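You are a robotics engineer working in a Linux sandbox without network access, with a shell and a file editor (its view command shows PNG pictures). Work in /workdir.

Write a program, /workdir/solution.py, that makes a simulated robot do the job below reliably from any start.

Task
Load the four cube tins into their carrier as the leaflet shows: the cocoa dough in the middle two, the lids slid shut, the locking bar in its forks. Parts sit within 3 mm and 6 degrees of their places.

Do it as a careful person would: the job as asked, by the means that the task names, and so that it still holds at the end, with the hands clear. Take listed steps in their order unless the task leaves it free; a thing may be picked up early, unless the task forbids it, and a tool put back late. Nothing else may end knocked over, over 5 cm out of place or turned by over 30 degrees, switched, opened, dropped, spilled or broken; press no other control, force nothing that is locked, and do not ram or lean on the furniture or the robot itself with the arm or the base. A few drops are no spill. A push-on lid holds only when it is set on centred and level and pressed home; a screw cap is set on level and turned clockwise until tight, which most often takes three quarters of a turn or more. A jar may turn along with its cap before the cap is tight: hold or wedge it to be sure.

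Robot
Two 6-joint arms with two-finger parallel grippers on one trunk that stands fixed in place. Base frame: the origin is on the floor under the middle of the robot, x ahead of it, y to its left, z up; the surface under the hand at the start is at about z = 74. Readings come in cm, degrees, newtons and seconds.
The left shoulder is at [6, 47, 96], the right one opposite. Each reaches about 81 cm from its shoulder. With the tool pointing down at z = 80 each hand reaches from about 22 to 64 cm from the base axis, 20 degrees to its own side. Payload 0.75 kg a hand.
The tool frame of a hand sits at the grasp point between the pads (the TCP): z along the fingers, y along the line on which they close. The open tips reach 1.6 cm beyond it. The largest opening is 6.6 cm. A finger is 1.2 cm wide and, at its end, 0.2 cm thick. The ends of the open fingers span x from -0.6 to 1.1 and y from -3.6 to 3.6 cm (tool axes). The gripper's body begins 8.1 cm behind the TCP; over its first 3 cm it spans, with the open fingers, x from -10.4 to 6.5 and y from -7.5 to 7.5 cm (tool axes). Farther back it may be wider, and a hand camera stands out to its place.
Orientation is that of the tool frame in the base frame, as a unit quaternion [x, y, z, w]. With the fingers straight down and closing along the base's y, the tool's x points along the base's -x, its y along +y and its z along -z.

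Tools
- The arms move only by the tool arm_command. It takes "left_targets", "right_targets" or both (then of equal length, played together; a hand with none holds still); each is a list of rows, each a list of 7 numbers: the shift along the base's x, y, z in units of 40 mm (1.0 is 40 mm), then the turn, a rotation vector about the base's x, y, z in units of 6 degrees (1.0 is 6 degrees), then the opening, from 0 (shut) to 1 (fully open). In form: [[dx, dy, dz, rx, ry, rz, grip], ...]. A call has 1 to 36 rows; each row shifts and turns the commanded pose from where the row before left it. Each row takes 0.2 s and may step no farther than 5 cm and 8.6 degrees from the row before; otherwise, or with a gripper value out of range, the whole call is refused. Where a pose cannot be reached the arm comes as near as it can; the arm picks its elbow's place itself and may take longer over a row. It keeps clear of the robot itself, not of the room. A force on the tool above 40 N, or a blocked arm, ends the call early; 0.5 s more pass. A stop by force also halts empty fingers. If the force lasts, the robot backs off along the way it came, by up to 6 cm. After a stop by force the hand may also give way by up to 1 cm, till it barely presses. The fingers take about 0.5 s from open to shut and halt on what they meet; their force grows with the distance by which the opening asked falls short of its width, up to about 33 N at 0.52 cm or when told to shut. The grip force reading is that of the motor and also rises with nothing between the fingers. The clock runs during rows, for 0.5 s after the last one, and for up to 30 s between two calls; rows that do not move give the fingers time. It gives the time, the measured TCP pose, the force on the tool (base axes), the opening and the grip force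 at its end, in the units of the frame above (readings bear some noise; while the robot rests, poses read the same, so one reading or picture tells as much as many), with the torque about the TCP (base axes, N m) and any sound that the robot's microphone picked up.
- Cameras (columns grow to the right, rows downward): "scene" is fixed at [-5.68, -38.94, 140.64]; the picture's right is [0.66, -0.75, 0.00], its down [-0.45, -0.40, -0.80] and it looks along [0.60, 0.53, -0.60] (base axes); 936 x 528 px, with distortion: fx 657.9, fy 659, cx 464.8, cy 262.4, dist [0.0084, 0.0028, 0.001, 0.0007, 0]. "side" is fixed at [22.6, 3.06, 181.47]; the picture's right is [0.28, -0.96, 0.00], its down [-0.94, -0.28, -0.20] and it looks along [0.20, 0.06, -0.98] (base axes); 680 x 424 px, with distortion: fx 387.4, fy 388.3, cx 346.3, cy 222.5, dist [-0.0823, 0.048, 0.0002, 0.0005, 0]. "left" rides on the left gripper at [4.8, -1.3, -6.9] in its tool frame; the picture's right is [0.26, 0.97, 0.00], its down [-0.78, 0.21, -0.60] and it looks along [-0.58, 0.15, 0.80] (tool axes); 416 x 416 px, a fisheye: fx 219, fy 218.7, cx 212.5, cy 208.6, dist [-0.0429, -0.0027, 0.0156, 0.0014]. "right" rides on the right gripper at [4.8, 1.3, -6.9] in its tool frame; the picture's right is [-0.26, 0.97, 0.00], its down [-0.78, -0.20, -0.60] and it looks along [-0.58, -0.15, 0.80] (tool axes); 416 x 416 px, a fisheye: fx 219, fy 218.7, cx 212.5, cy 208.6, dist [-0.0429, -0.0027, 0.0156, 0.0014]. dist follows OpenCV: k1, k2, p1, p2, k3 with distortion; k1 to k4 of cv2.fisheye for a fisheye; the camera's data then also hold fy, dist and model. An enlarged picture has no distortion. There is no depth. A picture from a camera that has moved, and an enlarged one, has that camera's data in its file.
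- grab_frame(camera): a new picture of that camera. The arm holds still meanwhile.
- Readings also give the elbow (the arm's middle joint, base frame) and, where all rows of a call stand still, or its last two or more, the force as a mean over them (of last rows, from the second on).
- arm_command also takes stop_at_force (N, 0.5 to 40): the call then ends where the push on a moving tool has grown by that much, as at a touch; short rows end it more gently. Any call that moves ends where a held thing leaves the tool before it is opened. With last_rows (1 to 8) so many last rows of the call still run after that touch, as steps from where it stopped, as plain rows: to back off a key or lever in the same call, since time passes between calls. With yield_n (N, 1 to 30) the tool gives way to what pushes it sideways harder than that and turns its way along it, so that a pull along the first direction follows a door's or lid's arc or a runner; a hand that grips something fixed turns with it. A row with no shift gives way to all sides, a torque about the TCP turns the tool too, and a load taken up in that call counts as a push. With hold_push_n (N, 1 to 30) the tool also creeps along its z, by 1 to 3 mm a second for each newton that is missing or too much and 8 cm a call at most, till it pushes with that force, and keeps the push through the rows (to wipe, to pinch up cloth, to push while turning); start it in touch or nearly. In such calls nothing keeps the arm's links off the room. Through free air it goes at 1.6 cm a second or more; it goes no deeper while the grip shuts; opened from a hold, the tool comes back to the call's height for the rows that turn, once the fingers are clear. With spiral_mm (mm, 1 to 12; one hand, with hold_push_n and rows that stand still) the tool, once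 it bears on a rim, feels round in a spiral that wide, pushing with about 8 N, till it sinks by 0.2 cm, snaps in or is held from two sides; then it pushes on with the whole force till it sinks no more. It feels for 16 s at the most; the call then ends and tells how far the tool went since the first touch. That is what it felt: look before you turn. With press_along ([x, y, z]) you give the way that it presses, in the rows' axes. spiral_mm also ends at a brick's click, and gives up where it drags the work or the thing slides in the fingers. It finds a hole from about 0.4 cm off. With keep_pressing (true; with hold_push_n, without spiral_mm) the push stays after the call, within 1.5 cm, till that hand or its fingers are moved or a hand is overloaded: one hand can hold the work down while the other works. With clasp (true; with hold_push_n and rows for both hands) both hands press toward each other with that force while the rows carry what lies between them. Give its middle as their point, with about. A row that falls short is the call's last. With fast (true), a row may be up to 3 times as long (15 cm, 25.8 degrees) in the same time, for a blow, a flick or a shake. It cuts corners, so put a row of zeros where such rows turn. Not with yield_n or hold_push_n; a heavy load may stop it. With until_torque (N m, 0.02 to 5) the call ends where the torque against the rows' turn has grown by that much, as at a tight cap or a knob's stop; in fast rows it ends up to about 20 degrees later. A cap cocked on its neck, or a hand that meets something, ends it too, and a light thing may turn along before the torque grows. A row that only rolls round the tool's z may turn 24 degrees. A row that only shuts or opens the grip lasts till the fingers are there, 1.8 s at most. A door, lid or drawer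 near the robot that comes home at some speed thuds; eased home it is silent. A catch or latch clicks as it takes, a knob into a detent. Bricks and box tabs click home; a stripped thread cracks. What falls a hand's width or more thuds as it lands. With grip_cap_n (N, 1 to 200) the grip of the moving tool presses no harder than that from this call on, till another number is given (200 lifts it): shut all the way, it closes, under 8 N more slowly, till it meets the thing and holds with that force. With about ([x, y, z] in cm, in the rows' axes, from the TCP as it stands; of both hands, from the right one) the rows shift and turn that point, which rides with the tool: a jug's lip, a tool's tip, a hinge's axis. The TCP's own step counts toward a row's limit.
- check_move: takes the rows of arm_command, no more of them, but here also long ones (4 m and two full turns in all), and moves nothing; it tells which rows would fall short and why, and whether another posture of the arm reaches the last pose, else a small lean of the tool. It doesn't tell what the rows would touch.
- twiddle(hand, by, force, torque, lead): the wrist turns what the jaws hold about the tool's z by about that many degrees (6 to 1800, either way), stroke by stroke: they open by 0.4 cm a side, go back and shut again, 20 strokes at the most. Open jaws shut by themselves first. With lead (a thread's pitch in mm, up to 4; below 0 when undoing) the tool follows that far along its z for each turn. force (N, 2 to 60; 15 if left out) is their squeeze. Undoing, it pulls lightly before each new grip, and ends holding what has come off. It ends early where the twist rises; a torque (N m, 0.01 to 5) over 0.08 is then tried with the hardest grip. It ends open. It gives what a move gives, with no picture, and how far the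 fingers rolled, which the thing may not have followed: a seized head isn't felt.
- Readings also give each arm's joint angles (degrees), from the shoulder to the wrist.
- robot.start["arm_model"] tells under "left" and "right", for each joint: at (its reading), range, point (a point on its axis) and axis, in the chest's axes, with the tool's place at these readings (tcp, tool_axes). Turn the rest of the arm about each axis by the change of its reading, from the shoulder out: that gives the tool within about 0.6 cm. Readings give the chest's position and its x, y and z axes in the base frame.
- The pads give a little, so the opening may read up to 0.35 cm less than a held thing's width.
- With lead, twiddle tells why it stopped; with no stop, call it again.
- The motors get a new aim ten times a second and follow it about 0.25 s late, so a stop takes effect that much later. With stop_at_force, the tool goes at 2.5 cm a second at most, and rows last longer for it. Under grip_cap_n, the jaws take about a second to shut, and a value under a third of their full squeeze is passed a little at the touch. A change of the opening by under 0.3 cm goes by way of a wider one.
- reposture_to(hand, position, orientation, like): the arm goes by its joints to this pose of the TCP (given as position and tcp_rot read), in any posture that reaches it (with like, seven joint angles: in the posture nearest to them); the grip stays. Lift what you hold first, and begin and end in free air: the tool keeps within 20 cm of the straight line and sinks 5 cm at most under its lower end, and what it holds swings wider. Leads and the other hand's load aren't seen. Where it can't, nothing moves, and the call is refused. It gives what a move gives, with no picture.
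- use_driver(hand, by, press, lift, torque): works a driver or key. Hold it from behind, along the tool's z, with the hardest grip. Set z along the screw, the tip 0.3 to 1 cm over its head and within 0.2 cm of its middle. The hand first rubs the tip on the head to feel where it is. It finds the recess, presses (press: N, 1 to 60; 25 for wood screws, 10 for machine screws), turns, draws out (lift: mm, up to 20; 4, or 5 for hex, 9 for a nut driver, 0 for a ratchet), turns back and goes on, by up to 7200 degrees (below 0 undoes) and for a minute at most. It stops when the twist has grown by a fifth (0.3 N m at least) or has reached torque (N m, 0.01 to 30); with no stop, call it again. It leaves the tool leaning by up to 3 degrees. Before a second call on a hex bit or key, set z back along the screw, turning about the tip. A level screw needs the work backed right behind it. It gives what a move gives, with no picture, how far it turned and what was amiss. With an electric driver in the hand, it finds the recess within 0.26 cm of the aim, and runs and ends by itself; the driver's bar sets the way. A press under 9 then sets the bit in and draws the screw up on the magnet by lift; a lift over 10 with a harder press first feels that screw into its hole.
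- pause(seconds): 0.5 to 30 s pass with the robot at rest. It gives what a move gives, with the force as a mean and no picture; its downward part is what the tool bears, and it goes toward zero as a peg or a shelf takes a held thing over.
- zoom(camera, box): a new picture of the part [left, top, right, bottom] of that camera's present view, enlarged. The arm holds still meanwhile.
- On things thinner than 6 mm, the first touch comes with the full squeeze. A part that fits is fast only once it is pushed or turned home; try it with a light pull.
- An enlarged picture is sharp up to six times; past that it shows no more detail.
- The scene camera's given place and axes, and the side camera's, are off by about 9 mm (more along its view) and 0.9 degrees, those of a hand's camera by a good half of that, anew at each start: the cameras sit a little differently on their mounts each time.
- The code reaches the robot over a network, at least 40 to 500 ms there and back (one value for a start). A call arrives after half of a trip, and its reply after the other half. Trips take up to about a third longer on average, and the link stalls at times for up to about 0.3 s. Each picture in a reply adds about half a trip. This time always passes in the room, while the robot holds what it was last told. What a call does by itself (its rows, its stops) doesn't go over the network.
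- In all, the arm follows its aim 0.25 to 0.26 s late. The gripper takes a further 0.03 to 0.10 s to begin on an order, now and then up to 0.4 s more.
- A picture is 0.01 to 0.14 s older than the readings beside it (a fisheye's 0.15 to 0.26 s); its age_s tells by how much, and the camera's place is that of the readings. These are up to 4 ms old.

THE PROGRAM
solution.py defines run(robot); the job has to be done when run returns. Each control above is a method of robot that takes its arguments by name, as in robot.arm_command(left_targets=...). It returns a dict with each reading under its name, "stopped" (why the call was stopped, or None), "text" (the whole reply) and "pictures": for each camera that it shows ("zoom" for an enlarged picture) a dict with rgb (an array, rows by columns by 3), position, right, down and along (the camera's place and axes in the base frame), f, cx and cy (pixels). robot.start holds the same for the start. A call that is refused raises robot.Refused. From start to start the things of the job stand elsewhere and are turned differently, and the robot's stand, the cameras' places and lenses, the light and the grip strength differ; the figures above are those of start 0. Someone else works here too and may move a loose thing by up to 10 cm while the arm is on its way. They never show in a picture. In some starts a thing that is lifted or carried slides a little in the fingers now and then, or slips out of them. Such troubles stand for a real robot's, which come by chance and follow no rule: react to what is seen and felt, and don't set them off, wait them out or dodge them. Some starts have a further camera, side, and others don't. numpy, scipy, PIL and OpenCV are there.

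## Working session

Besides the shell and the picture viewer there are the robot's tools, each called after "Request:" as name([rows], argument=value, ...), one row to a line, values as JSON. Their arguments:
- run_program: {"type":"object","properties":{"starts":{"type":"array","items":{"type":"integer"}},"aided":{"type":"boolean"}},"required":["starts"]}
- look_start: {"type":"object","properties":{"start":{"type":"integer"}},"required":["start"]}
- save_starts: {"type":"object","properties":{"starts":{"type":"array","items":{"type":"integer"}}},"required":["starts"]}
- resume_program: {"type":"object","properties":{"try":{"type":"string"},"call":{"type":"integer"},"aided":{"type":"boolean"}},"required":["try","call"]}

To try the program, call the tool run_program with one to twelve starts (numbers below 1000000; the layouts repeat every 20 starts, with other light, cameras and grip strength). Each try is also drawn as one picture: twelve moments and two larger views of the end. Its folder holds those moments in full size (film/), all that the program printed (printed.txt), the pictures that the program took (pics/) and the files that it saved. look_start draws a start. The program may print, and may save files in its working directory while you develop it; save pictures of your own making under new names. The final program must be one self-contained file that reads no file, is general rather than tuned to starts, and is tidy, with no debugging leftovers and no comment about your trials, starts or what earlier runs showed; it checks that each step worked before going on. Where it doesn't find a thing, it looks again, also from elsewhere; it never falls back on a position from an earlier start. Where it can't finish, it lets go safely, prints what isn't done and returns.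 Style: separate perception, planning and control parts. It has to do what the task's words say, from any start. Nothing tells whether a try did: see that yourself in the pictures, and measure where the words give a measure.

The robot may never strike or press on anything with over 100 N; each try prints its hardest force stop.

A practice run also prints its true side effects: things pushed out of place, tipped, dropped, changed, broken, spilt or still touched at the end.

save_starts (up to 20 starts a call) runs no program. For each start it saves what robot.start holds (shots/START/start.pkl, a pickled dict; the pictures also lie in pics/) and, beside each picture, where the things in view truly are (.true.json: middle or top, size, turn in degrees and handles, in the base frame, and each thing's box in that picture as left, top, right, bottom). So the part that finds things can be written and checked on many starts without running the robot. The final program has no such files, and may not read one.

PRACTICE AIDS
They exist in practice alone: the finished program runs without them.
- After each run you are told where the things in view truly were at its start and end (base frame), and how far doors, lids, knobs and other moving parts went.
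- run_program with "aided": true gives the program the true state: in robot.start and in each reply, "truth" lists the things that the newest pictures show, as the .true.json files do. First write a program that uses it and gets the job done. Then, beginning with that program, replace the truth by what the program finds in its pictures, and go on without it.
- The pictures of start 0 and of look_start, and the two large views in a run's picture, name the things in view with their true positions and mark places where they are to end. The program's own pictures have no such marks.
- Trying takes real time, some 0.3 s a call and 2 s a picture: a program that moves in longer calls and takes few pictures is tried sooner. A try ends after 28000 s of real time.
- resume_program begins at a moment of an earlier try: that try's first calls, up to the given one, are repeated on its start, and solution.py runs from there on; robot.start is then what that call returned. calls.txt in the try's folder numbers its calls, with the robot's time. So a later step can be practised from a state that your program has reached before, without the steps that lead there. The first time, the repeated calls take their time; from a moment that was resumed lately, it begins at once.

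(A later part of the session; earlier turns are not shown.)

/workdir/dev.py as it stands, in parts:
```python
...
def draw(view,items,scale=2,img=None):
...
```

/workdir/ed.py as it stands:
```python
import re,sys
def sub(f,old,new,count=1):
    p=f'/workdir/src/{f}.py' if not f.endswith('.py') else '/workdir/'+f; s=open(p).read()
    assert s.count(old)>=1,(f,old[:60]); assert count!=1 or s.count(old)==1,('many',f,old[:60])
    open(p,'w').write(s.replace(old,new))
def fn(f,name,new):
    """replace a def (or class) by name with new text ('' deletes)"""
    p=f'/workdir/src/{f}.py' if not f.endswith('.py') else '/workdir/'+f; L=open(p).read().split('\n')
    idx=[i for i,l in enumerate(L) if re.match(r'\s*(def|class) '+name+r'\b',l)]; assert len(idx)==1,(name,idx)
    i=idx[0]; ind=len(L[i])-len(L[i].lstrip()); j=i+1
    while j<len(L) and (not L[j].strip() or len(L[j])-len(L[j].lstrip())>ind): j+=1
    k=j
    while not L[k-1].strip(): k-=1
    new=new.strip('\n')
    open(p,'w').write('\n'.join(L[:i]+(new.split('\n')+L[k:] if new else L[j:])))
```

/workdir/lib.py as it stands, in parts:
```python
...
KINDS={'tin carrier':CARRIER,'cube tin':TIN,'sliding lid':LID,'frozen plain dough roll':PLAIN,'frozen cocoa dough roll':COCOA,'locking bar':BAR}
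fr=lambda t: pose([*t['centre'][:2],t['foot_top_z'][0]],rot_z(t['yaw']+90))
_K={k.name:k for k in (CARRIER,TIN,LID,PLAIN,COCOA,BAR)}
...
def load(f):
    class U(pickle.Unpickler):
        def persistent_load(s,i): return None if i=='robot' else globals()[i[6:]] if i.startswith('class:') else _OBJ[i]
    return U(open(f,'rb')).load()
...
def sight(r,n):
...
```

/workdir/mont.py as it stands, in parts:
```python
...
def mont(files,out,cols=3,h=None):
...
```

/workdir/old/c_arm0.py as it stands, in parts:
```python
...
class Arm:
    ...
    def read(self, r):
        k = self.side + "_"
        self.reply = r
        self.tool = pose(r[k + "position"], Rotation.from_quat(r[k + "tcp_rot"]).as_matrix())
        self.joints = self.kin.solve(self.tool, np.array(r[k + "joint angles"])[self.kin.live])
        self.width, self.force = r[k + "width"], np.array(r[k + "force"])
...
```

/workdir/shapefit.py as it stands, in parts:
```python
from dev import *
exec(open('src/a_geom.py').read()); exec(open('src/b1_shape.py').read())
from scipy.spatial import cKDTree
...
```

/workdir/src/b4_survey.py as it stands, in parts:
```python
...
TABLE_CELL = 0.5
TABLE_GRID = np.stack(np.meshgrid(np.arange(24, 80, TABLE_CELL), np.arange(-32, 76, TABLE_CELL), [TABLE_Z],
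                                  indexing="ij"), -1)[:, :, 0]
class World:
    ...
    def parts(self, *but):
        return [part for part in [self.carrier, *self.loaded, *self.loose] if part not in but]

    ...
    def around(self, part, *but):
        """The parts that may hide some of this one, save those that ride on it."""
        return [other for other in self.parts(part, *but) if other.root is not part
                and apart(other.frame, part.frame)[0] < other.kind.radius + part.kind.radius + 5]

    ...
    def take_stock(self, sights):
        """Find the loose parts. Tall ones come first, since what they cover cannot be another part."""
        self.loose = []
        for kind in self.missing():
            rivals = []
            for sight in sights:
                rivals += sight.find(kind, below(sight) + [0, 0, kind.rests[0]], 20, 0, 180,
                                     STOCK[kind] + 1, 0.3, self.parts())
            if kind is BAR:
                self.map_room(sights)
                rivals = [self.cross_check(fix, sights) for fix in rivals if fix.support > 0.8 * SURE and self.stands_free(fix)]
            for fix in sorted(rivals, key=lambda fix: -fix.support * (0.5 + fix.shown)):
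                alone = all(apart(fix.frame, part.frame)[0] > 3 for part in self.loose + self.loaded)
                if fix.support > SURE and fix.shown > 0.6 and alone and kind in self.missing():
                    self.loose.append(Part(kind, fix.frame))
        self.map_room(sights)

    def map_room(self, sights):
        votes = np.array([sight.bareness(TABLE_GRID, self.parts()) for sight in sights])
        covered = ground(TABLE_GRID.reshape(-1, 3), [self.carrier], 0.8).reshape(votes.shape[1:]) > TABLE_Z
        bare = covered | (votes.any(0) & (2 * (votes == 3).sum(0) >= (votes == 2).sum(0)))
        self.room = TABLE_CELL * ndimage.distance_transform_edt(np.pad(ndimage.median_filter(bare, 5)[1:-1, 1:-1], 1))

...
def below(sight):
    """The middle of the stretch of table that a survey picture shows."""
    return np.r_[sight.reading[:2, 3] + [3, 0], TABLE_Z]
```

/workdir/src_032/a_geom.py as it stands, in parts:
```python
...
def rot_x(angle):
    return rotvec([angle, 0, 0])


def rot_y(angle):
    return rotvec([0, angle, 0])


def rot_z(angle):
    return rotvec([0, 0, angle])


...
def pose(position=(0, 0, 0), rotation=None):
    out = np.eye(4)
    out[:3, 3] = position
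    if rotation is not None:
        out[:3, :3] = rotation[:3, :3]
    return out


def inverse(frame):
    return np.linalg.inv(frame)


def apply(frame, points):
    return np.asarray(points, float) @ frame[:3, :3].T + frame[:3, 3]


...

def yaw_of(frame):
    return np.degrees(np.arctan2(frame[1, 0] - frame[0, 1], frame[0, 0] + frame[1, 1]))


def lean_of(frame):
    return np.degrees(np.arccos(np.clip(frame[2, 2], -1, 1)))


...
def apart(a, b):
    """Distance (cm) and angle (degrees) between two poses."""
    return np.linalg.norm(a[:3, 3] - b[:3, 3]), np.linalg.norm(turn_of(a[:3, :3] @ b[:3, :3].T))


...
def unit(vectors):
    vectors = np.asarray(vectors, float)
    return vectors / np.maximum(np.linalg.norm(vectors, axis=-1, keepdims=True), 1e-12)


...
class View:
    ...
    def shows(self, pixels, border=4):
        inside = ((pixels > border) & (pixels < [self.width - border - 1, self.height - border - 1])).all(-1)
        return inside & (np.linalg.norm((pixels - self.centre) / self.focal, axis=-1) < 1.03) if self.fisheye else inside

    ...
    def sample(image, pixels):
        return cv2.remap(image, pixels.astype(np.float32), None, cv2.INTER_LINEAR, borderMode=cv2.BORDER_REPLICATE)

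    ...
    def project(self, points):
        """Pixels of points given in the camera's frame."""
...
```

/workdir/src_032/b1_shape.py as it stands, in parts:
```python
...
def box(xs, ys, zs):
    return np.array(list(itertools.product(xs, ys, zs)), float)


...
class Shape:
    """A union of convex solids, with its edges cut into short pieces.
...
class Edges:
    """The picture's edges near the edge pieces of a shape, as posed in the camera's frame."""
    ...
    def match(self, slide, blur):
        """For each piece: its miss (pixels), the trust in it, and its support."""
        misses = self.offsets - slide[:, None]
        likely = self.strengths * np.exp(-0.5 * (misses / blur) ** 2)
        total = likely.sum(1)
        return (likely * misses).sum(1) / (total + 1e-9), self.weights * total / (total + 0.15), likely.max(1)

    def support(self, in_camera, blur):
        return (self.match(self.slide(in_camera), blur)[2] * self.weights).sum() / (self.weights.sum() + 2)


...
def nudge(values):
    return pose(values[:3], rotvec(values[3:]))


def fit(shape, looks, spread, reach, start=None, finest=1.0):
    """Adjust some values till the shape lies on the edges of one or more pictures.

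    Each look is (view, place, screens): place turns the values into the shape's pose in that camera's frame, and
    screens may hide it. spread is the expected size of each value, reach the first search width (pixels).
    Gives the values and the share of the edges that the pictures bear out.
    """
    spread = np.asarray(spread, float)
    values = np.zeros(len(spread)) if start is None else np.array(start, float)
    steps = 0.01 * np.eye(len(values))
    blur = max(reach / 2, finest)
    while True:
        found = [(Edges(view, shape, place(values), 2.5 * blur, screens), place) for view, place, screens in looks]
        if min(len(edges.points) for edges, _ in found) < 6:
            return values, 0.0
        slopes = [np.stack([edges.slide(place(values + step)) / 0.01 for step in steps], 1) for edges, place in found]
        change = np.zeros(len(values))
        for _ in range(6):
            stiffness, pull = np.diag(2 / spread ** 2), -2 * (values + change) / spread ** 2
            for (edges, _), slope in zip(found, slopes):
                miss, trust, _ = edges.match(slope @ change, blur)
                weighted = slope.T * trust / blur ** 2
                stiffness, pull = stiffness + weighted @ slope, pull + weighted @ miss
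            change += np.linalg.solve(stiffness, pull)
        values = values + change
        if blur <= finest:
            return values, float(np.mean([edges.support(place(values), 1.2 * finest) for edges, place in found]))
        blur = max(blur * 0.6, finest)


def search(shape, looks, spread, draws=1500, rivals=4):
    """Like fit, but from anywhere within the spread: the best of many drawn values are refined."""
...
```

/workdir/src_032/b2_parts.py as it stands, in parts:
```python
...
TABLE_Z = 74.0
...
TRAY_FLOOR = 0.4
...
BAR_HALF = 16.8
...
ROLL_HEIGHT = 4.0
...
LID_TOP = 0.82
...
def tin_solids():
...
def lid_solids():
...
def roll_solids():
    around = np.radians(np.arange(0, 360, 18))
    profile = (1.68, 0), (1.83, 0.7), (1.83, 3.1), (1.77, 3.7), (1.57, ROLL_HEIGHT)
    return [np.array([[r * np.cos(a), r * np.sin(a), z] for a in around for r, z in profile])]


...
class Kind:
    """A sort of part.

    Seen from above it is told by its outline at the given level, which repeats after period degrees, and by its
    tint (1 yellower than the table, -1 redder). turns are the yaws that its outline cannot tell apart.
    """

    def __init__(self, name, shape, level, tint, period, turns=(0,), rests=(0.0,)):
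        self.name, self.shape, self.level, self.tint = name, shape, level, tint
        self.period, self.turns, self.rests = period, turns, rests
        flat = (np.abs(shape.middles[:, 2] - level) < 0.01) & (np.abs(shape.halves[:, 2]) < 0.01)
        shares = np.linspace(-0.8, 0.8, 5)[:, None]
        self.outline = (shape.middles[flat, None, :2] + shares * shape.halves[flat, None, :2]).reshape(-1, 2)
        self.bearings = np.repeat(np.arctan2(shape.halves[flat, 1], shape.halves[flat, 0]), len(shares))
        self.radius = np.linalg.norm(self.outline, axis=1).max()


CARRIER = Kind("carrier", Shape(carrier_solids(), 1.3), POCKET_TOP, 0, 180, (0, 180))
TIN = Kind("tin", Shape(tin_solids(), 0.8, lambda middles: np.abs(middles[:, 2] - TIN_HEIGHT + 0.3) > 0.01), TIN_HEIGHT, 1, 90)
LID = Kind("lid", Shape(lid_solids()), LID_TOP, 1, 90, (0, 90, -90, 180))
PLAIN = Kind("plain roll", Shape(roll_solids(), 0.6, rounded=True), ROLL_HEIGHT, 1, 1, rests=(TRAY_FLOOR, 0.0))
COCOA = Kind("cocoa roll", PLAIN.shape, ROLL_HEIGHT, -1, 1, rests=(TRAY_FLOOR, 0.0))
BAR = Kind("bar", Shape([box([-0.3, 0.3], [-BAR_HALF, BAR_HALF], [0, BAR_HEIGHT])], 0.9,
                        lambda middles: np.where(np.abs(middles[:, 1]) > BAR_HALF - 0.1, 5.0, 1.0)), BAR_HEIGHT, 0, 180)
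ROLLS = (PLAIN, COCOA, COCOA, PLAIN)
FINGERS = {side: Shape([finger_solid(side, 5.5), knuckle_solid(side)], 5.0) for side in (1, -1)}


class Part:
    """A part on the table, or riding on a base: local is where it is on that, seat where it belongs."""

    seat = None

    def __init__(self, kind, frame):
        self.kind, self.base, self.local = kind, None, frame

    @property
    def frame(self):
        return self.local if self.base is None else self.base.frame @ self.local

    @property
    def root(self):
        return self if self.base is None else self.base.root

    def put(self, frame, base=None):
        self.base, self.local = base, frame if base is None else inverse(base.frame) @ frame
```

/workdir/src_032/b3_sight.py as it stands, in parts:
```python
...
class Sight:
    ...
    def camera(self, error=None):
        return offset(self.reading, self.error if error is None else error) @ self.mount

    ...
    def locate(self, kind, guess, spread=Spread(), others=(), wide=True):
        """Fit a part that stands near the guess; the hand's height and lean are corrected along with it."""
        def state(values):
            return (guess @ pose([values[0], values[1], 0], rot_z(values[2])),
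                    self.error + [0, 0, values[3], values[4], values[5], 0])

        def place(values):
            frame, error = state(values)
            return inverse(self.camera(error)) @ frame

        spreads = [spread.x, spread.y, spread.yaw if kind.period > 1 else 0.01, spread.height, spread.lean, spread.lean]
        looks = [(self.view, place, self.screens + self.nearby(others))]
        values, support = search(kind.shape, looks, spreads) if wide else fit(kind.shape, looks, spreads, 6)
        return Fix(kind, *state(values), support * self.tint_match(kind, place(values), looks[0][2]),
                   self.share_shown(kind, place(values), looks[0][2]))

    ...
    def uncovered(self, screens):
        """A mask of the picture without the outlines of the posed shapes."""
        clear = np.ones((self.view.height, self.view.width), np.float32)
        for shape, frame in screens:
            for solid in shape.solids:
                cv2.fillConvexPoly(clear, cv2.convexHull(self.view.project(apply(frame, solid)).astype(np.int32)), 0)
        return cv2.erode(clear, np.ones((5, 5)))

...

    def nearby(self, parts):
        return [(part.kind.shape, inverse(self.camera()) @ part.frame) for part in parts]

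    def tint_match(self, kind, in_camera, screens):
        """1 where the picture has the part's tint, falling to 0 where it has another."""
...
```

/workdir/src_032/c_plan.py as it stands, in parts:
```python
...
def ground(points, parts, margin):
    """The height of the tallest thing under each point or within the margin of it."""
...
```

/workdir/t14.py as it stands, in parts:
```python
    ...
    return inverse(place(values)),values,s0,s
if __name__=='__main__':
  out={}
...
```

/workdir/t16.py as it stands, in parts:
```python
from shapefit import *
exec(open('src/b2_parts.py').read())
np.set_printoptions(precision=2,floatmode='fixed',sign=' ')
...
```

```bash
cd /workdir; grep "DROP\|SETBACK" runs/034*/log.txt | sed 's/  */ /g; s/runs.034_start//; s/.log.txt//; s/\(\.[0-9]\)[0-9]/\1/g' | cut -c1-130; cat > t44.py <<'E'
from lib import *
ims=[]
for r,n in (('033_start12',131),('033_start12',201),('033_start12',253),('033_start16',185),('033_start2',231),('033_start9',202)):
    S,h=sight(r,n); ims.append(S.view.rgb[:260,50:370])
for r,n in (('033_start12',131),('033_start12',201),('033_start12',253),('033_start16',185),('033_start2',231),('033_start9',202)):
    S,h=sight(r,n); y=S.view.yellow; ims.append(np.dstack([np.clip(128+y*400,0,255).astype(np.uint8)]*3)[:260,50:370])
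mont(ims,'pics/a.png',6)
E
python3 t44.py
```

```text
12:[ 27] SETBACK the tin is not where it was
12:[ 59] DROP tin row 7 from [48.7 32.6 6.8] moved [-2.1 4.1] foot -0.1 tilt 8 carrier [-13.4 19.3]
12:[ 81] DROP tin row 14 from [58.9 24.3 5.7] moved [-0.7 1.6] foot 1.9 tilt 0 carrier [-1.5 8.8]
12:[105] DROP tin row 12 from [58.8 39.4 7.9] moved [-0.7 3.2] foot 0.0 tilt 0 carrier [-2.1 25.5]
12:[105] SETBACK the bar is out of reach
15:[ 48] DROP tin row 4 from [45.7 30.7 7.6] moved [-1.6 3.7] foot 0.0 tilt 0 carrier [-10.1 18.5]
15:[ 72] DROP tin row 3 from [49.6 45.4 5.2] moved [-1.0 5.0] foot 0.0 tilt 0 carrier [-4.2 34.0]
15:[ 94] DROP tin row 6 from [58.0 44.8 7.5] moved [0.4 4.5] foot 0.0 tilt 0 carrier [ 5.5 32.0]
15:[118] DROP tin row 5 from [59.5 34.7 4.6] moved [2.9 4.5] foot 0.0 tilt 0 carrier [ 8.6 21.6]
15:[144] DROP bar row 1 from [64.0 14.6 4.0] moved [ 2.2 -1.9] foot 0.0 tilt 90 carrier [ 9.9 -5.2]
3:[ 46] DROP tin row 7 from [62.0 45.0 7.6] moved [-0.9 10.3] foot -0.3 tilt 87 carrier [-0.5 37.5]
3:[ 68] DROP tin row 13 from [52.7 24.7 4.4] moved [-1.9 3.6] foot -0.1 tilt 10 carrier [-9.4 10.0]
3:[ 90] DROP tin row 4 from [47.4 44.7 2.6] moved [-2.2 4.3] foot 0.0 tilt 0 carrier [-16.1 30.4]
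3:[112] DROP tin row 3 from [63.8 40.9 5.4] moved [0.6 2.1] foot 0.0 tilt 0 carrier [ 3.4 25.4]
3:[140] DROP bar row 14 from [58.3 22.8 10.3] moved [ 0.0 -0.3] foot 1.3 tilt 11 carrier [-1.6 4.5]
9:[ 48] DROP tin row 10 from [50.8 24.1 5.4] moved [-0.7 5.1] foot -0.1 tilt 9 carrier [-7.8 11.1]
9:[ 70] DROP tin row 14 from [53.4 30.7 7.9] moved [-17.0 0.6] foot -0.3 tilt 88 carrier [-21.6 11.8]
9:[ 92] DROP tin row 7 from [59.6 44.0 7.4] moved [0.1 4.5] foot 0.0 tilt 0 carrier [-0.2 31.3]
9:[116] DROP tin row 14 from [58.3 28.5 5.3] moved [0.2 0.1] foot 0.4 tilt 20 carrier [ 0.6 11.4]
9:[140] DROP bar row 2 from [66.3 19.0 7.3] moved [ 0.2 -0.3] foot 0.0 tilt 90 carrier [9.6 2.3]
```

View /workdir/pics/a.png

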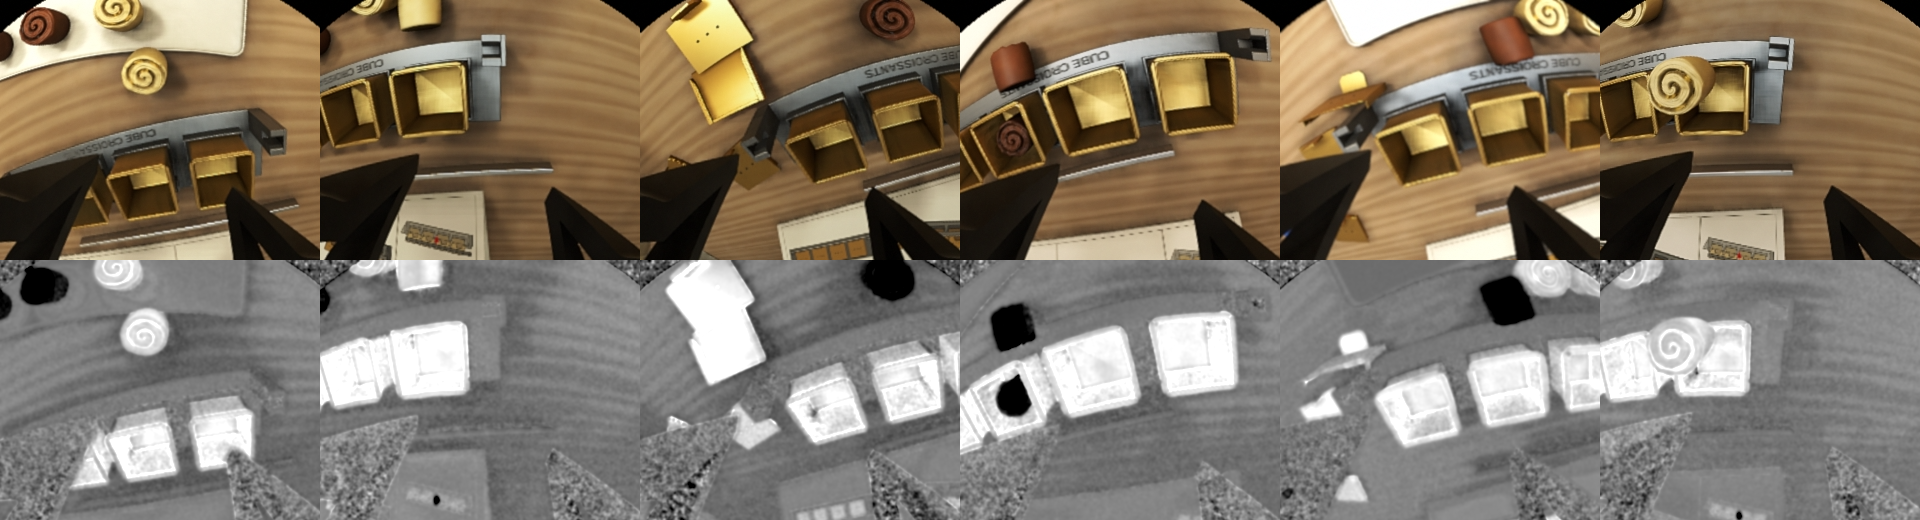

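```bash
cd /workdir && python3 - <<'E'
from ed import *
sub('b2_parts','''    tint (1 yellower than the table, -1 redder). turns are the yaws that its outline cannot tell apart.
    """

    def __init__(self, name, shape, level, tint, period, turns=(0,), rests=(0.0,)):
        self.name, self.shape, self.level, self.tint = name, shape, level, tint
        self.period, self.turns, self.rests = period, turns, rests
''','''    tint (1 yellower than the table, -1 redder). turns are the yaws that its outline cannot tell apart.
    lies are the pitches at which it can rest, each with the yaw after which it then looks the same.
    """

    def __init__(self, name, shape, level, tint, period, turns=(0,), lies=()):
        self.name, self.shape, self.level, self.tint = name, shape, level, tint
        self.period, self.turns, self.lies = period, turns, dict(lies)
        self.middle = np.array([0, 0, level / 2])
''')
sub('b2_parts','''        self.radius = np.linalg.norm(self.outline, axis=1).max()
''','''        self.radius = np.linalg.norm(self.outline, axis=1).max()

    def resting(self, point, height, rotation):
        """The pose with that rotation which has the middle over the point and the lowest corner at the height."""
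        return pose([*(point - rotation @ self.middle)[:2], height - (self.shape.corners @ rotation[2]).min()], rotation)
''')
s=open('src/b2_parts.py').read(); a=s.index('TIN = Kind'); b=s.index('ROLLS = ')
s=s[:a]+'''TIN = Kind("tin", Shape(tin_solids(), 0.8, lambda middles: np.abs(middles[:, 2] - TIN_HEIGHT + 0.3) > 0.01),
           TIN_HEIGHT, 1, 90, lies={0: 90, 87.3: 360, 180: 90})
LID = Kind("lid", Shape(lid_solids()), LID_TOP, 1, 90, (0, 90, -90, 180), {0: 360, 162.6: 360, -90: 360})
PLAIN = Kind("plain roll", Shape(roll_solids(), 0.6, rounded=True), ROLL_HEIGHT, 1, 1, lies={0: 1, 90: 180})
COCOA = Kind("cocoa roll", PLAIN.shape, ROLL_HEIGHT, -1, 1, lies=PLAIN.lies)
BAR = Kind("bar", Shape([box([-0.3, 0.3], [-BAR_HALF, BAR_HALF], [0, BAR_HEIGHT])], 0.9,
                        lambda middles: np.where(np.abs(middles[:, 1]) > BAR_HALF - 0.1, 5.0, 1.0)),
           BAR_HEIGHT, 0, 180, lies={0: 180, 90: 180})
'''+s[b:]
open('src/b2_parts.py','w').write(s)
sub('b2_parts','''    @property
    def root(self):''','''    @property
    def middle(self):
        return apply(self.frame, self.kind.middle)

    @property
    def root(self):''')
sub('b4_survey','''below(sight) + [0, 0, kind.rests[0]]''','''below(sight) + [0, 0, TRAY_FLOOR * (kind in ROLLS)]''')
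fn('b3_sight','gauge','''
def gauge(part, spread, sights, others, quick=False):
    """Fit a part to pictures whose cameras' places are known; gives its pose and the support for it."""
    def frame_of(values):
        return part.frame @ pose(part.kind.middle) @ nudge(values) @ pose(-part.kind.middle)

    looks = [(sight.view, lambda values, back=inverse(sight.camera()): back @ frame_of(values),
              sight.screens + sight.nearby(others)) for sight in sights]
    shape = part.kind.shape
    values, support = fit(shape, looks, spread, 14, finest=1.5) if quick else search(shape, looks, spread)
    return frame_of(values), support * sights[0].tint_match(part.kind, looks[0][1](values), looks[0][2])
''')
sub('b3_sight','''    def nearby(self, parts):''','''    def stain(self, kind, points, parts):
        """For a grid of points: 1 where the kind's tint shows though none of the parts is there, -1 where it does not."""
        pixels = self.view.project(apply(inverse(self.camera()), points))
        shown = self.view.shows(pixels) * self.view.sample(self.uncovered(self.screens), pixels)
        vacant = self.view.sample(self.uncovered(self.nearby(part for part in parts if part.kind.tint)), pixels)
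        tinted = kind.tint * self.view.sample(self.view.yellow, pixels) > 0.12
        return shown * vacant * np.where(tinted, 1.0, -1.0)

    def nearby(self, parts):''')
sub('b4_survey','''    def map_room(self, sights):''','''    def blots(self, kind, sights):
        """Points at which the pictures have the kind's tint though no known part is there, the clearest first."""
        grid = TABLE_GRID + [0, 0, 2.0]
        votes = np.array([sight.stain(kind, grid, self.parts()) for sight in sights])
        score = ndimage.gaussian_filter((votes.sum(0) / (np.abs(votes).sum(0) + 0.5)).clip(0), 0.7 * kind.radius / TABLE_CELL)
        peaks = (score == ndimage.maximum_filter(score, 9)) & (score > 0.15)
        return grid[peaks][np.argsort(-score[peaks])]

    def make_out(self, kind, sights, guess):
        """The pose of a part that may lie any way up near the guess, and the support for it."""
        point = apply(guess, kind.middle)
        if kind is BAR:
            turns = [rot_z(yaw_of(guess)) @ rot_x(rise) @ rot_y(pitch) for pitch in kind.lies for rise in (-10, 0, 10)]
            points = [point + rot_z(yaw_of(guess)) @ [aside, 0, 0] for aside in (-2, -1, 0, 1, 2)]
        else:
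            turns = [rot_z(yaw) @ rot_y(pitch) for pitch, period in kind.lies.items() for yaw in range(0, period, 30)]
            points = [next((blot for blot in self.blots(kind, sights) if np.linalg.norm((blot - point)[:2]) < 5), point)]
        others = self.around(Part(kind, guess))

        def evidence(result):
            edges = [Edges(sight.view, kind.shape, inverse(sight.camera()) @ result[0], 1, sight.screens + sight.nearby(others))
                     for sight in sights]
            return (result[1] - 0.4) * np.sqrt(sum(found.weights.sum() for found in edges))

        starts = [kind.resting(point, height, turn) for point in points for turn in turns
                  for height in {TABLE_Z, *ground(point[None], others, 0.5), *ground(point[None], others, 2.5)}]
        rough = sorted((gauge(Part(kind, start), [1.2, 1.2, 1.2, 15, 15, 15], sights, others, True) for start in starts), key=evidence)
        frame, support = max((gauge(Part(kind, frame), [0.5, 0.5, 0.5, *np.full(3, min(10, 30 / kind.radius))], sights, others)
                              for frame, _ in rough[-5:]), key=evidence)
        return frame, support

    def map_room(self, sights):''')
E
cat > t45.py <<'E'
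"""make_out on the drop data"""
from lib import *
from multiprocessing import Pool
def case(f):
    r=f.split('/')[1]; part,t,ns=load(f); SH=[sight(r,n) for n in ns]; W=SH[0][1].world; S=[s for s,h in SH]
    T={(u['name'],*u['centre']):u for s,h in SH for u in h.truth}
    fixed=[]
    for p in W.loose:
        if p.kind.name=='x':
            u=min(T.values(),key=lambda u:np.hypot(*(u['centre'][:2]-p.frame[:2,3])))
            if u['name'] not in KINDS or u['centre']==t['centre']: continue
            k=KINDS[u['name']]; p=Part(k,pose([*u['centre'][:2],max(74,u['foot_top_z'][0])],rot_z(u['yaw']+90)))
        fixed.append(p)
    W.loose=fixed
    return part,t,S,W
def one(f):
    part,t,S,W=case(f); k=part.kind; t0=time.time(); guess=part.frame
    if k is not BAR: guess=pose(np.array(t['centre'])+[1,-1,0]-k.middle)
    frame,sup=W.make_out(k,S,guess); c=apply(frame,[0,0,t['size'][2]/2])-t['centre']; dl=lean_of(frame)-t['tilt']
    if k in ROLLS or k is BAR: dl=min(dl,180-lean_of(frame)-t['tilt'],key=abs)
    bad=np.abs(c).max()>.9 or abs(dl)>7 or sup<.5
    if bad or os.environ.get('V'): print(f[5:-4],k.name,t['tilt'],'%.0f'%dl,c,'%.2f'%sup,round(time.time()-t0),flush=True)
    im=draw(S[0].view,[(k.shape,inverse(S[0].camera())@frame)],1)[:300,50:370].copy(); cv2.putText(im,f[5:-4],(3,290),0,.45,(255,0,255))
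    return bad,im,sup,dl,time.time()-t0
if __name__=='__main__':
    F=sorted(f for p in sys.argv[1:] for f in glob.glob(f'runs/{p}*/drop*.pkl' if '/' not in p else f'runs/{p}.pkl')); R=Pool(2).map(one,F,1)
    print(len(R),'bad',sum(r[0] for r in R),np.percentile([r[2:] for r in R if not r[0]] or [[0]],[0,10,50,90,100],axis=0).T)
    mont([r[1] for r in R if r[0] or os.environ.get('V')][:12] or [R[0][1]],'pics/a.png',6)
E
export OMP_NUM_THREADS=1 OPENBLAS_NUM_THREADS=1; time python3 t45.py 033 034
```

```text
033_start12/drop177 cocoa roll 105 -7 [ 0.11  0.30  0.40] 0.70 1
033_start15/drop216 plain roll 7 8 [-0.11 -0.41 -0.96] 0.63 1
033_start16/drop139 plain roll 0 8 [-0.01  0.08 -0.91] 0.59 1
033_start16/drop161 cocoa roll 0 2 [-0.05  0.09 -1.08] 0.59 1
033_start9/drop156 cocoa roll 0 4 [-0.00 -0.06 -0.93] 0.60 1
033_start9/drop202 plain roll 0 24 [ 0.50 -0.31 -0.32] 0.55 1
034_start12/drop105 tin 0 93 [-0.02  0.34  0.06] 0.72 1
034_start15/drop118 tin 0 88 [-0.26 -0.44 -0.06] 0.74 1
034_start15/drop144 bar 90 35 [-0.18 -0.19 -0.30] 0.67 2
034_start15/drop94 tin 0 93 [-0.14 -0.27 -0.11] 0.74 1
034_start3/drop112 tin 0 93 [-0.14  0.18  0.12] 0.69 1
034_start9/drop140 bar 90 -20 [ 0.05  0.20  0.11] 0.71 2
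034_start9/drop70 tin 88 92 [ 1.00 -1.00 -0.50] 0.00 0
49 bad 13 [[ 0.55  0.65  0.72  0.81  0.86]
 [-5.92 -2.16  0.64  2.39  6.11]
 [ 0.65  0.73  0.98  2.33  4.24]]
real	0m34.060s
user	1m4.786s
sys	0m0.357s
```

View /workdir/pics/a.png

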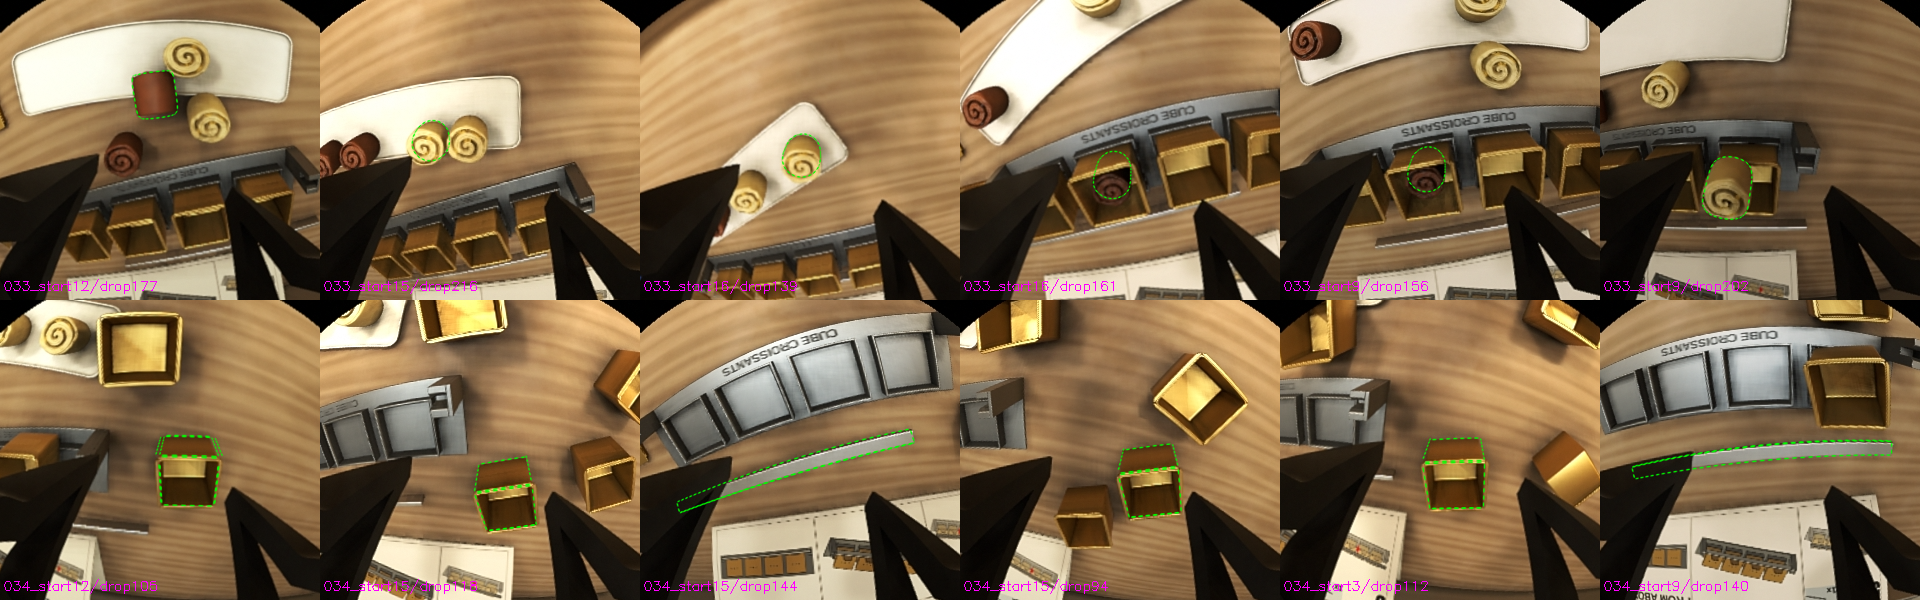

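```bash
cd /workdir && python3 - <<'E'
from ed import *
fn('a_geom','yaw_of','''
def yaw_of(frame):
    """The heading of a frame, told by its y axis, which is the one that parts topple about."""
    return np.degrees(np.arctan2(-frame[0, 1], frame[1, 1]))
''')
sub('b1_shape','''def fit(shape, looks''','''def nudged(frame, about, values):
    """The frame, shifted along and turned about level axes of its own heading through one of its points."""
    level = pose(apply(frame, about), rot_z(yaw_of(frame)))
    return level @ nudge(values) @ inverse(level) @ frame


def fit(shape, looks''')
sub('b3_sight','''        return part.frame @ pose(part.kind.middle) @ nudge(values) @ pose(-part.kind.middle)''','''        return nudged(part.frame, part.kind.middle, values)''')
sub('b3_sight','''(guess @ pose([values[0], values[1], 0], rot_z(values[2])),''','''(nudged(guess, kind.middle, [values[0], values[1], 0, 0, 0, values[2]]),''')
sub('b3_sight','''        spreads = [spread.x, spread.y, spread.yaw if kind.period > 1 else 0.01, spread.height, spread.lean, spread.lean]''','''        yaw = 0.01 if kind in ROLLS and lean_of(guess) < 45 else spread.yaw
        spreads = [spread.x, spread.y, yaw, spread.height, spread.lean, spread.lean]''')
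sub('b4_survey','''(result[1] - 0.4) * np.sqrt(sum(found.weights.sum() for found in edges))''','''(result[1] - 0.3) * sum(found.weights.sum() for found in edges)''')
s=open('src/b4_survey.py').read(); a=s.index('        starts = [kind.resting'); b=s.index('    def map_room')
s=s[:a]+'''        starts = [kind.resting(point, height, turn) for point in points for turn in turns
                  for height in {TABLE_Z + TRAY_FLOOR, *(ground(point[None], others, margin)[0] for margin in (0, 2.5))}]
        spread = np.array([0.8, 1.5, 0.5, 5, 0.5, 4] if kind is BAR else [1.2, 1.2, 0.4, 12, 12, 15])
        rough = sorted((gauge(Part(kind, start), spread, sights, others, True) for start in starts), key=evidence)
        return max((gauge(Part(kind, frame), 0.4 * spread, sights, others) for frame, _ in rough[-8:]), key=evidence)

'''+s[b:]
open('src/b4_survey.py','w').write(s)
E
export OMP_NUM_THREADS=1 OPENBLAS_NUM_THREADS=1; time python3 t45.py 033 034
```

```text
033_start12/drop177 cocoa roll 105 -7 [ 0.11  0.31  0.33] 0.69 1
033_start12/drop225 lid 0 168 [ 0.09  0.27 -0.94] 0.52 4
033_start15/drop250 lid 0 163 [-0.40 -0.30 -1.00] 0.50 4
033_start16/drop161 cocoa roll 0 82 [ 0.02 -0.41 -0.34] 0.52 2
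033_start16/drop233 lid 0 170 [ 0.10  0.19 -1.06] 0.49 3
033_start9/drop156 cocoa roll 0 14 [-0.04 -0.26 -0.86] 0.56 2
033_start9/drop202 plain roll 0 79 [ 0.48 -0.24 -0.07] 0.52 2
033_start9/drop226 lid 0 170 [-0.07 -0.05 -0.95] 0.51 4
034_start15/drop144 bar 90 -0 [-0.47  3.05 -0.46] 0.62 5
034_start15/drop94 tin 0 94 [-0.24 -0.37  0.14] 0.74 3
034_start9/drop70 tin 88 92 [ 1.00 -1.00 -0.50] 0.00 0
49 bad 11 [[ 0.55  0.62  0.70  0.81  0.86]
 [-5.68 -1.96  0.42  2.53  6.24]
 [ 1.06  1.19  2.13  4.25  6.26]]
real	1m5.634s
user	1m57.031s
sys	0m0.322s
```

```bash
cd /workdir && python3 - <<'E'
from ed import *
sub('b1_shape','''    def support(self, in_camera, blur):''','''    def evidence(self):
        """The length of the picture's edges that the pieces explain, beyond what chance would; neighbours share it."""
        borne = self.match(np.zeros(len(self.points)), 1.5)[2]
        crowd = np.exp(-((self.centres[:, None] - self.centres) ** 2).sum(2) / 18).sum(1)
        return ((borne - float(os.environ['B'])) * self.weights / crowd).sum()

    def support(self, in_camera, blur):''')
fn('b4_survey','evidence','''
        def evidence(result):
            return (result[1] > 0.4) * (1 + 0.1 * result[0][2, 2]) * sum(
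                Edges(sight.view, kind.shape, inverse(sight.camera()) @ result[0], 3, sight.screens + sight.nearby(others)).evidence()
                for sight in sights)
''')
E
export OMP_NUM_THREADS=1 OPENBLAS_NUM_THREADS=1; for B in .3 .42; do B=$B python3 t45.py 033 034; done
```

```text
033_start12/drop177 cocoa roll 105 -7 [ 0.11  0.31  0.33] 0.69 1
033_start12/drop253 lid 162 -160 [ 0.43  0.03  1.31] 0.54 4
033_start16/drop161 cocoa roll 0 82 [ 0.02 -0.41 -0.34] 0.52 2
033_start9/drop156 cocoa roll 0 14 [-0.04 -0.26 -0.86] 0.56 1
034_start15/drop144 bar 90 -0 [-0.48  2.99 -0.44] 0.62 4
034_start9/drop70 tin 88 -1 [ 1.00 -1.00  0.03] 0.00 0
49 bad 6 [[ 0.52  0.64  0.70  0.80  0.86]
 [-5.22 -1.52  0.45  2.60  4.90]
 [ 0.94  1.09  1.93  3.46  5.57]]
033_start12/drop177 cocoa roll 105 -7 [ 0.11  0.31  0.33] 0.69 1
033_start12/drop253 lid 162 -160 [ 0.43  0.03  1.31] 0.54 4
033_start16/drop161 cocoa roll 0 82 [ 0.02 -0.41 -0.34] 0.52 1
033_start9/drop156 cocoa roll 0 14 [-0.04 -0.26 -0.86] 0.56 1
034_start15/drop144 bar 90 -0 [-0.48  2.99 -0.44] 0.62 4
034_start9/drop70 tin 88 -1 [ 1.00 -1.00  0.03] 0.00 0
49 bad 6 [[ 0.52  0.64  0.70  0.80  0.86]
 [-5.22 -1.52  0.51  2.60  4.90]
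 [ 0.89  1.03  1.86  3.55  5.39]]
```

```bash
cd /workdir && sed -i "s/float(os.environ\['B'\])/0.35/" src/b1_shape.py && cat > t46.py <<'E'
from t45 import *
import lib
ims=[]
for f in sys.argv[1:]:
    part,t,S,W=case(f'runs/{f}.pkl'); k=part.kind; guess=part.frame if k is BAR else pose(np.array(t['centre'])+[1,-1,0]-k.middle); R=[]
    g=gauge
    def gg(*a): r=g(*a); R.append((a[0].frame,*r,len(a))); return r
    lib.gauge=gg; frame,sup=W.make_out(k,S,guess); print(t,W.blots(k,S)[:2] if k.tint else '')
    for a,b,s,n in sorted(R,key=lambda r:-r[2])[:6]: print(n,a[:3,3],'%.0f %.0f ->'%(yaw_of(a),lean_of(a)),b[:3,3],'%.0f %.0f %.2f'%(yaw_of(b),lean_of(b),s),sum(Edges(x.view,k.shape,inverse(x.camera())@b,3,x.screens+x.nearby(W.parts())).evidence() for x in S))
    ims+=[draw(s.view,[(k.shape,inverse(s.camera())@frame)]+[(p.kind.shape,inverse(s.camera())@p.frame,(0,150,255)) for p in W.loose],1.5)[:450] for s in S]
mont(ims,'pics/a.png',3)
E
python3 t46.py 033_start12/drop253 034_start15/drop144
```

```text
{'name': 'sliding lid', 'centre': [50.6, -0.7, 74.4], 'size': [6.6, 6.3, 2.7], 'yaw': -97.0, 'tilt': 162, 'foot_top_z': [72.2, 76.7]} [[51.00 -0.50 76.00]]
5 [51.00 -0.50 74.00] 180 0 -> [50.80 -1.02 73.88] 173 16 0.71 17.188040919743347
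5 [51.00 -0.50 74.00] 150 0 -> [50.79 -1.01 73.89] 173 16 0.71 17.197573580377195
5 [50.89 -0.44 76.13] -30 163 -> [50.31 -0.31 76.03] -10 165 0.69 19.018581062996994
5 [50.88 -0.50 76.13] -0 163 -> [50.30 -0.30 76.06] -9 165 0.69 19.041137195180422
5 [50.88 -0.50 75.73] -0 163 -> [50.37 -0.38 75.85] -10 164 0.69 18.563073909579895
5 [50.89 -0.44 75.73] -30 163 -> [50.39 -0.39 75.85] -11 164 0.69 18.888224185814288
{'name': 'locking bar', 'centre': [66.3, 12.7, 74.3], 'size': [33.6, 0.6, 1.7], 'yaw': -84.0, 'tilt': 90, 'foot_top_z': [74.0, 74.6]} 
5 [ 64.00  14.68  74.30] 5 90 -> [ 64.96  15.54  73.98] 6 90 0.71 63.10422347939776
5 [ 65.00  14.76  74.70] 5 90 -> [ 64.96  15.43  74.00] 6 90 0.71 62.540561906321145
5 [ 65.00  14.76  74.30] 5 90 -> [ 64.96  15.53  73.98] 6 90 0.71 63.10978406187938
5 [ 64.00  14.68  74.70] 5 90 -> [ 64.95  15.54  74.00] 6 90 0.71 62.76913941683473
4 [ 64.96  15.53  73.98] 6 90 -> [ 64.98  15.66  73.84] 6 90 0.62 66.44728455311659
4 [ 64.96  15.54  73.98] 6 90 -> [ 64.98  15.62  73.86] 6 90 0.62 66.48750073863863
```

View /workdir/pics/a.png

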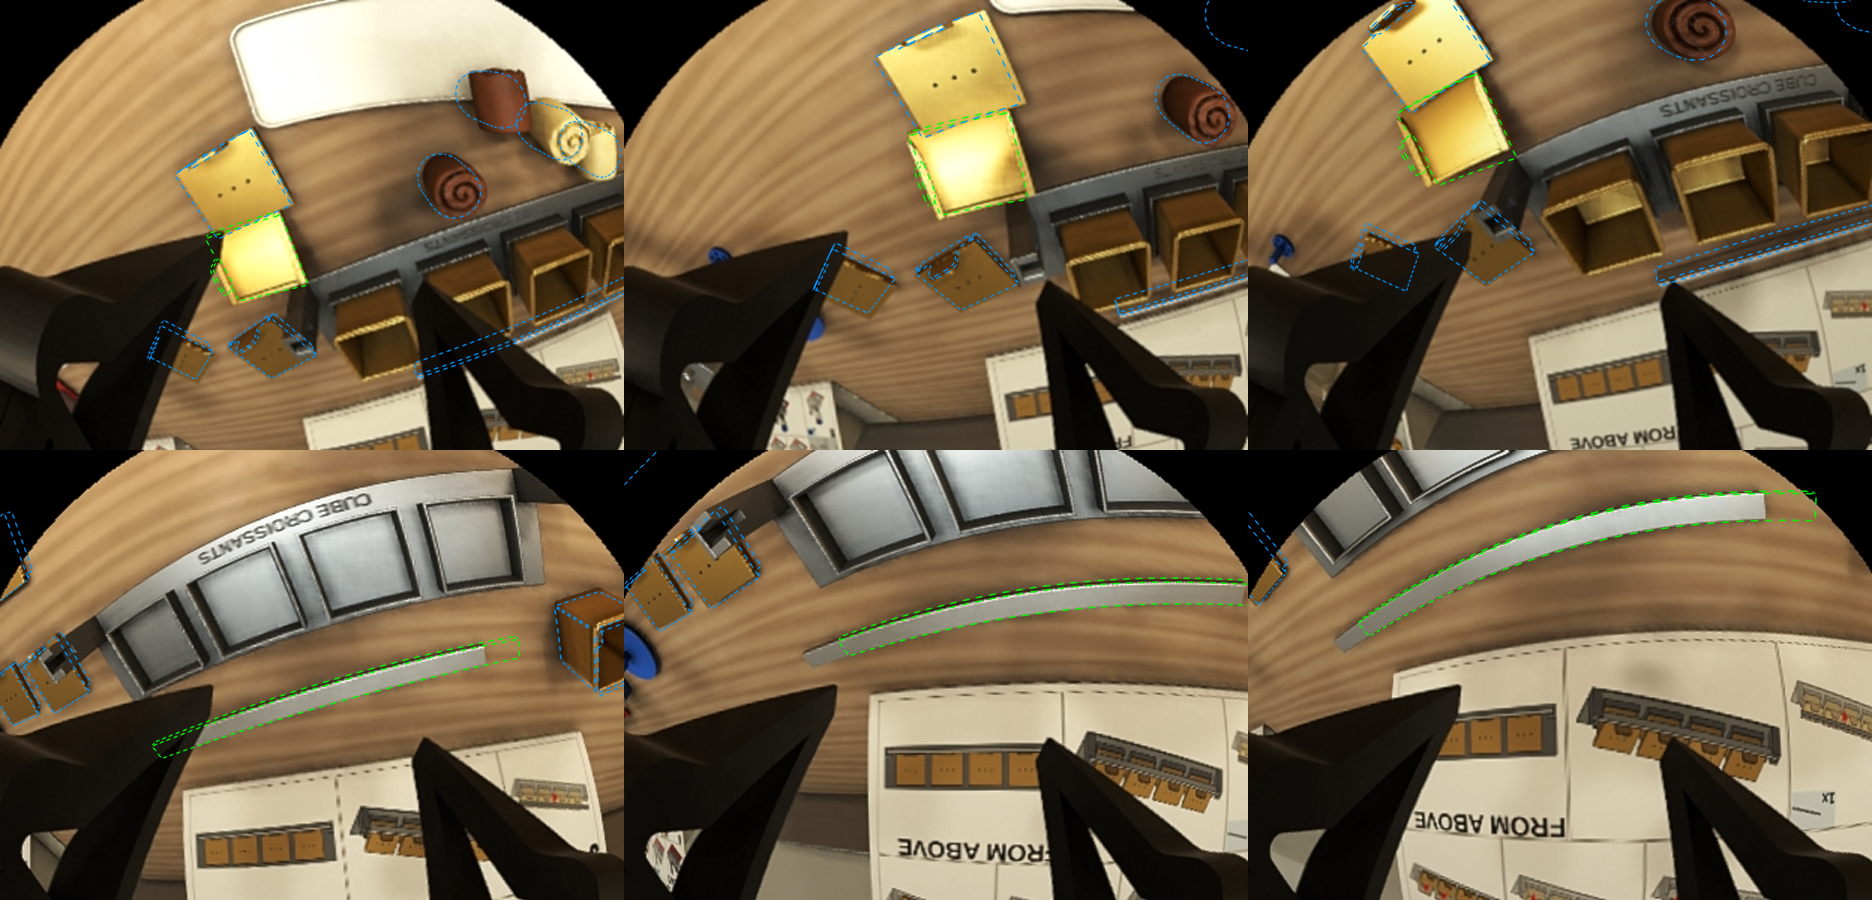

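```bash
cd /workdir && python3 - <<'E'
from ed import *
sub('b4_survey','(result[1] > 0.4) * (1 + 0.1 * result[0][2, 2]) * sum(','max(0.0, result[1] - 0.2) * sum(')
E
cat > t47.py <<'E'
from t45 import *
ims=[]
disc=np.array([[r*np.cos(a),r*np.sin(a),0] for a in np.radians(np.arange(0,360,20)) for r in np.linspace(.2,1.2,11)])
for f in sorted(glob.glob('runs/033*/drop*.pkl')):
    part,t,S,W=case(f); k=part.kind
    if k not in ROLLS: continue
    frame,sup=W.make_out(k,S,pose(np.array(t['centre'])+[1,-1,0]-k.middle)); out=[]
    for s in S:
        T=inverse(s.camera())@frame; eye=inverse(T)[:3,3]
        for z,sg in ((4,1),(0,-1)):
            c=sg*unit(eye-[0,0,z])[2]
            if c>.1: out.append('%s %.2f %.3f'%('top' if z else 'bot',c,s.view.sample(s.view.tones,s.view.project(apply(T,disc+[0,0,z]))[None])[0].std(0).max()))
        if t['tilt']>60:
            u,v=s.view.project(apply(T,k.middle)).astype(int)+40; ims.append(cv2.resize(np.pad(s.view.rgb,((40,40),(40,40),(0,0)))[v-40:v+40,u-40:u+40],(200,200),interpolation=cv2.INTER_CUBIC))
    print(f[9:-4],k.name[:5],t['tilt'],round(lean_of(frame)),out)
mont(ims,'pics/a.png',9)
E
python3 t47.py
```

```text
start1/drop146 plain 0 1 ['top 0.90 0.190', 'top 0.93 0.219', 'top 0.99 0.247']
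start1/drop170 cocoa 0 2 ['top 0.92 0.181', 'top 0.98 0.205', 'top 0.95 0.217']
start1/drop198 cocoa 7 7 ['top 0.90 0.182', 'top 1.00 0.210', 'top 0.90 0.208']
start1/drop222 plain 8 11 ['top 0.94 0.214', 'top 0.99 0.242', 'top 0.86 0.233']
start12/drop131 plain 15 13 ['top 0.74 0.160', 'top 0.84 0.179', 'top 0.94 0.211']
start12/drop153 cocoa 0 2 ['top 0.88 0.131', 'top 0.95 0.141', 'top 0.97 0.184']
start12/drop177 cocoa 105 82 ['top 0.11 0.020', 'top 0.28 0.035']
start12/drop201 plain 91 88 ['top 0.19 0.102']
start15/drop148 plain 0 1 ['top 0.88 0.199', 'top 0.92 0.223', 'top 0.99 0.252']
start15/drop172 cocoa 7 6 ['top 0.94 0.185', 'top 0.99 0.220', 'top 0.90 0.218']
start15/drop194 cocoa 0 2 ['top 0.84 0.146', 'top 0.96 0.217', 'top 0.92 0.197']
start15/drop216 plain 7 7 ['top 0.92 0.208', 'top 1.00 0.269', 'top 0.90 0.243']
start16/drop139 plain 0 5 ['top 0.83 0.172', 'top 0.88 0.188', 'top 0.98 0.230']
start16/drop161 cocoa 0 82 ['top 0.24 0.239', 'top 0.34 0.231']
start16/drop185 cocoa 99 93 ['top 0.16 0.123']
start16/drop209 plain 7 11 ['top 0.94 0.198', 'top 1.00 0.225', 'top 0.91 0.212']
start2/drop137 plain 0 2 ['top 0.90 0.156', 'top 0.92 0.159', 'top 0.99 0.189']
start2/drop159 cocoa 83 80 ['bot 0.18 0.080']
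start2/drop181 cocoa 83 80 ['bot 0.15 0.065']
start2/drop207 plain 0 2 ['top 0.92 0.168', 'top 0.99 0.195', 'top 0.94 0.185']
start9/drop134 plain 14 16 ['top 0.71 0.181', 'top 0.80 0.170', 'top 0.94 0.213']
start9/drop156 cocoa 0 14 ['top 0.90 0.162', 'top 0.89 0.158', 'top 0.99 0.173']
start9/drop180 cocoa 90 86 ['bot 0.34 0.047', 'bot 0.23 0.033']
start9/drop202 plain 0 101 ['bot 0.69 0.110', 'bot 0.31 0.177', 'bot 0.26 0.239']
```

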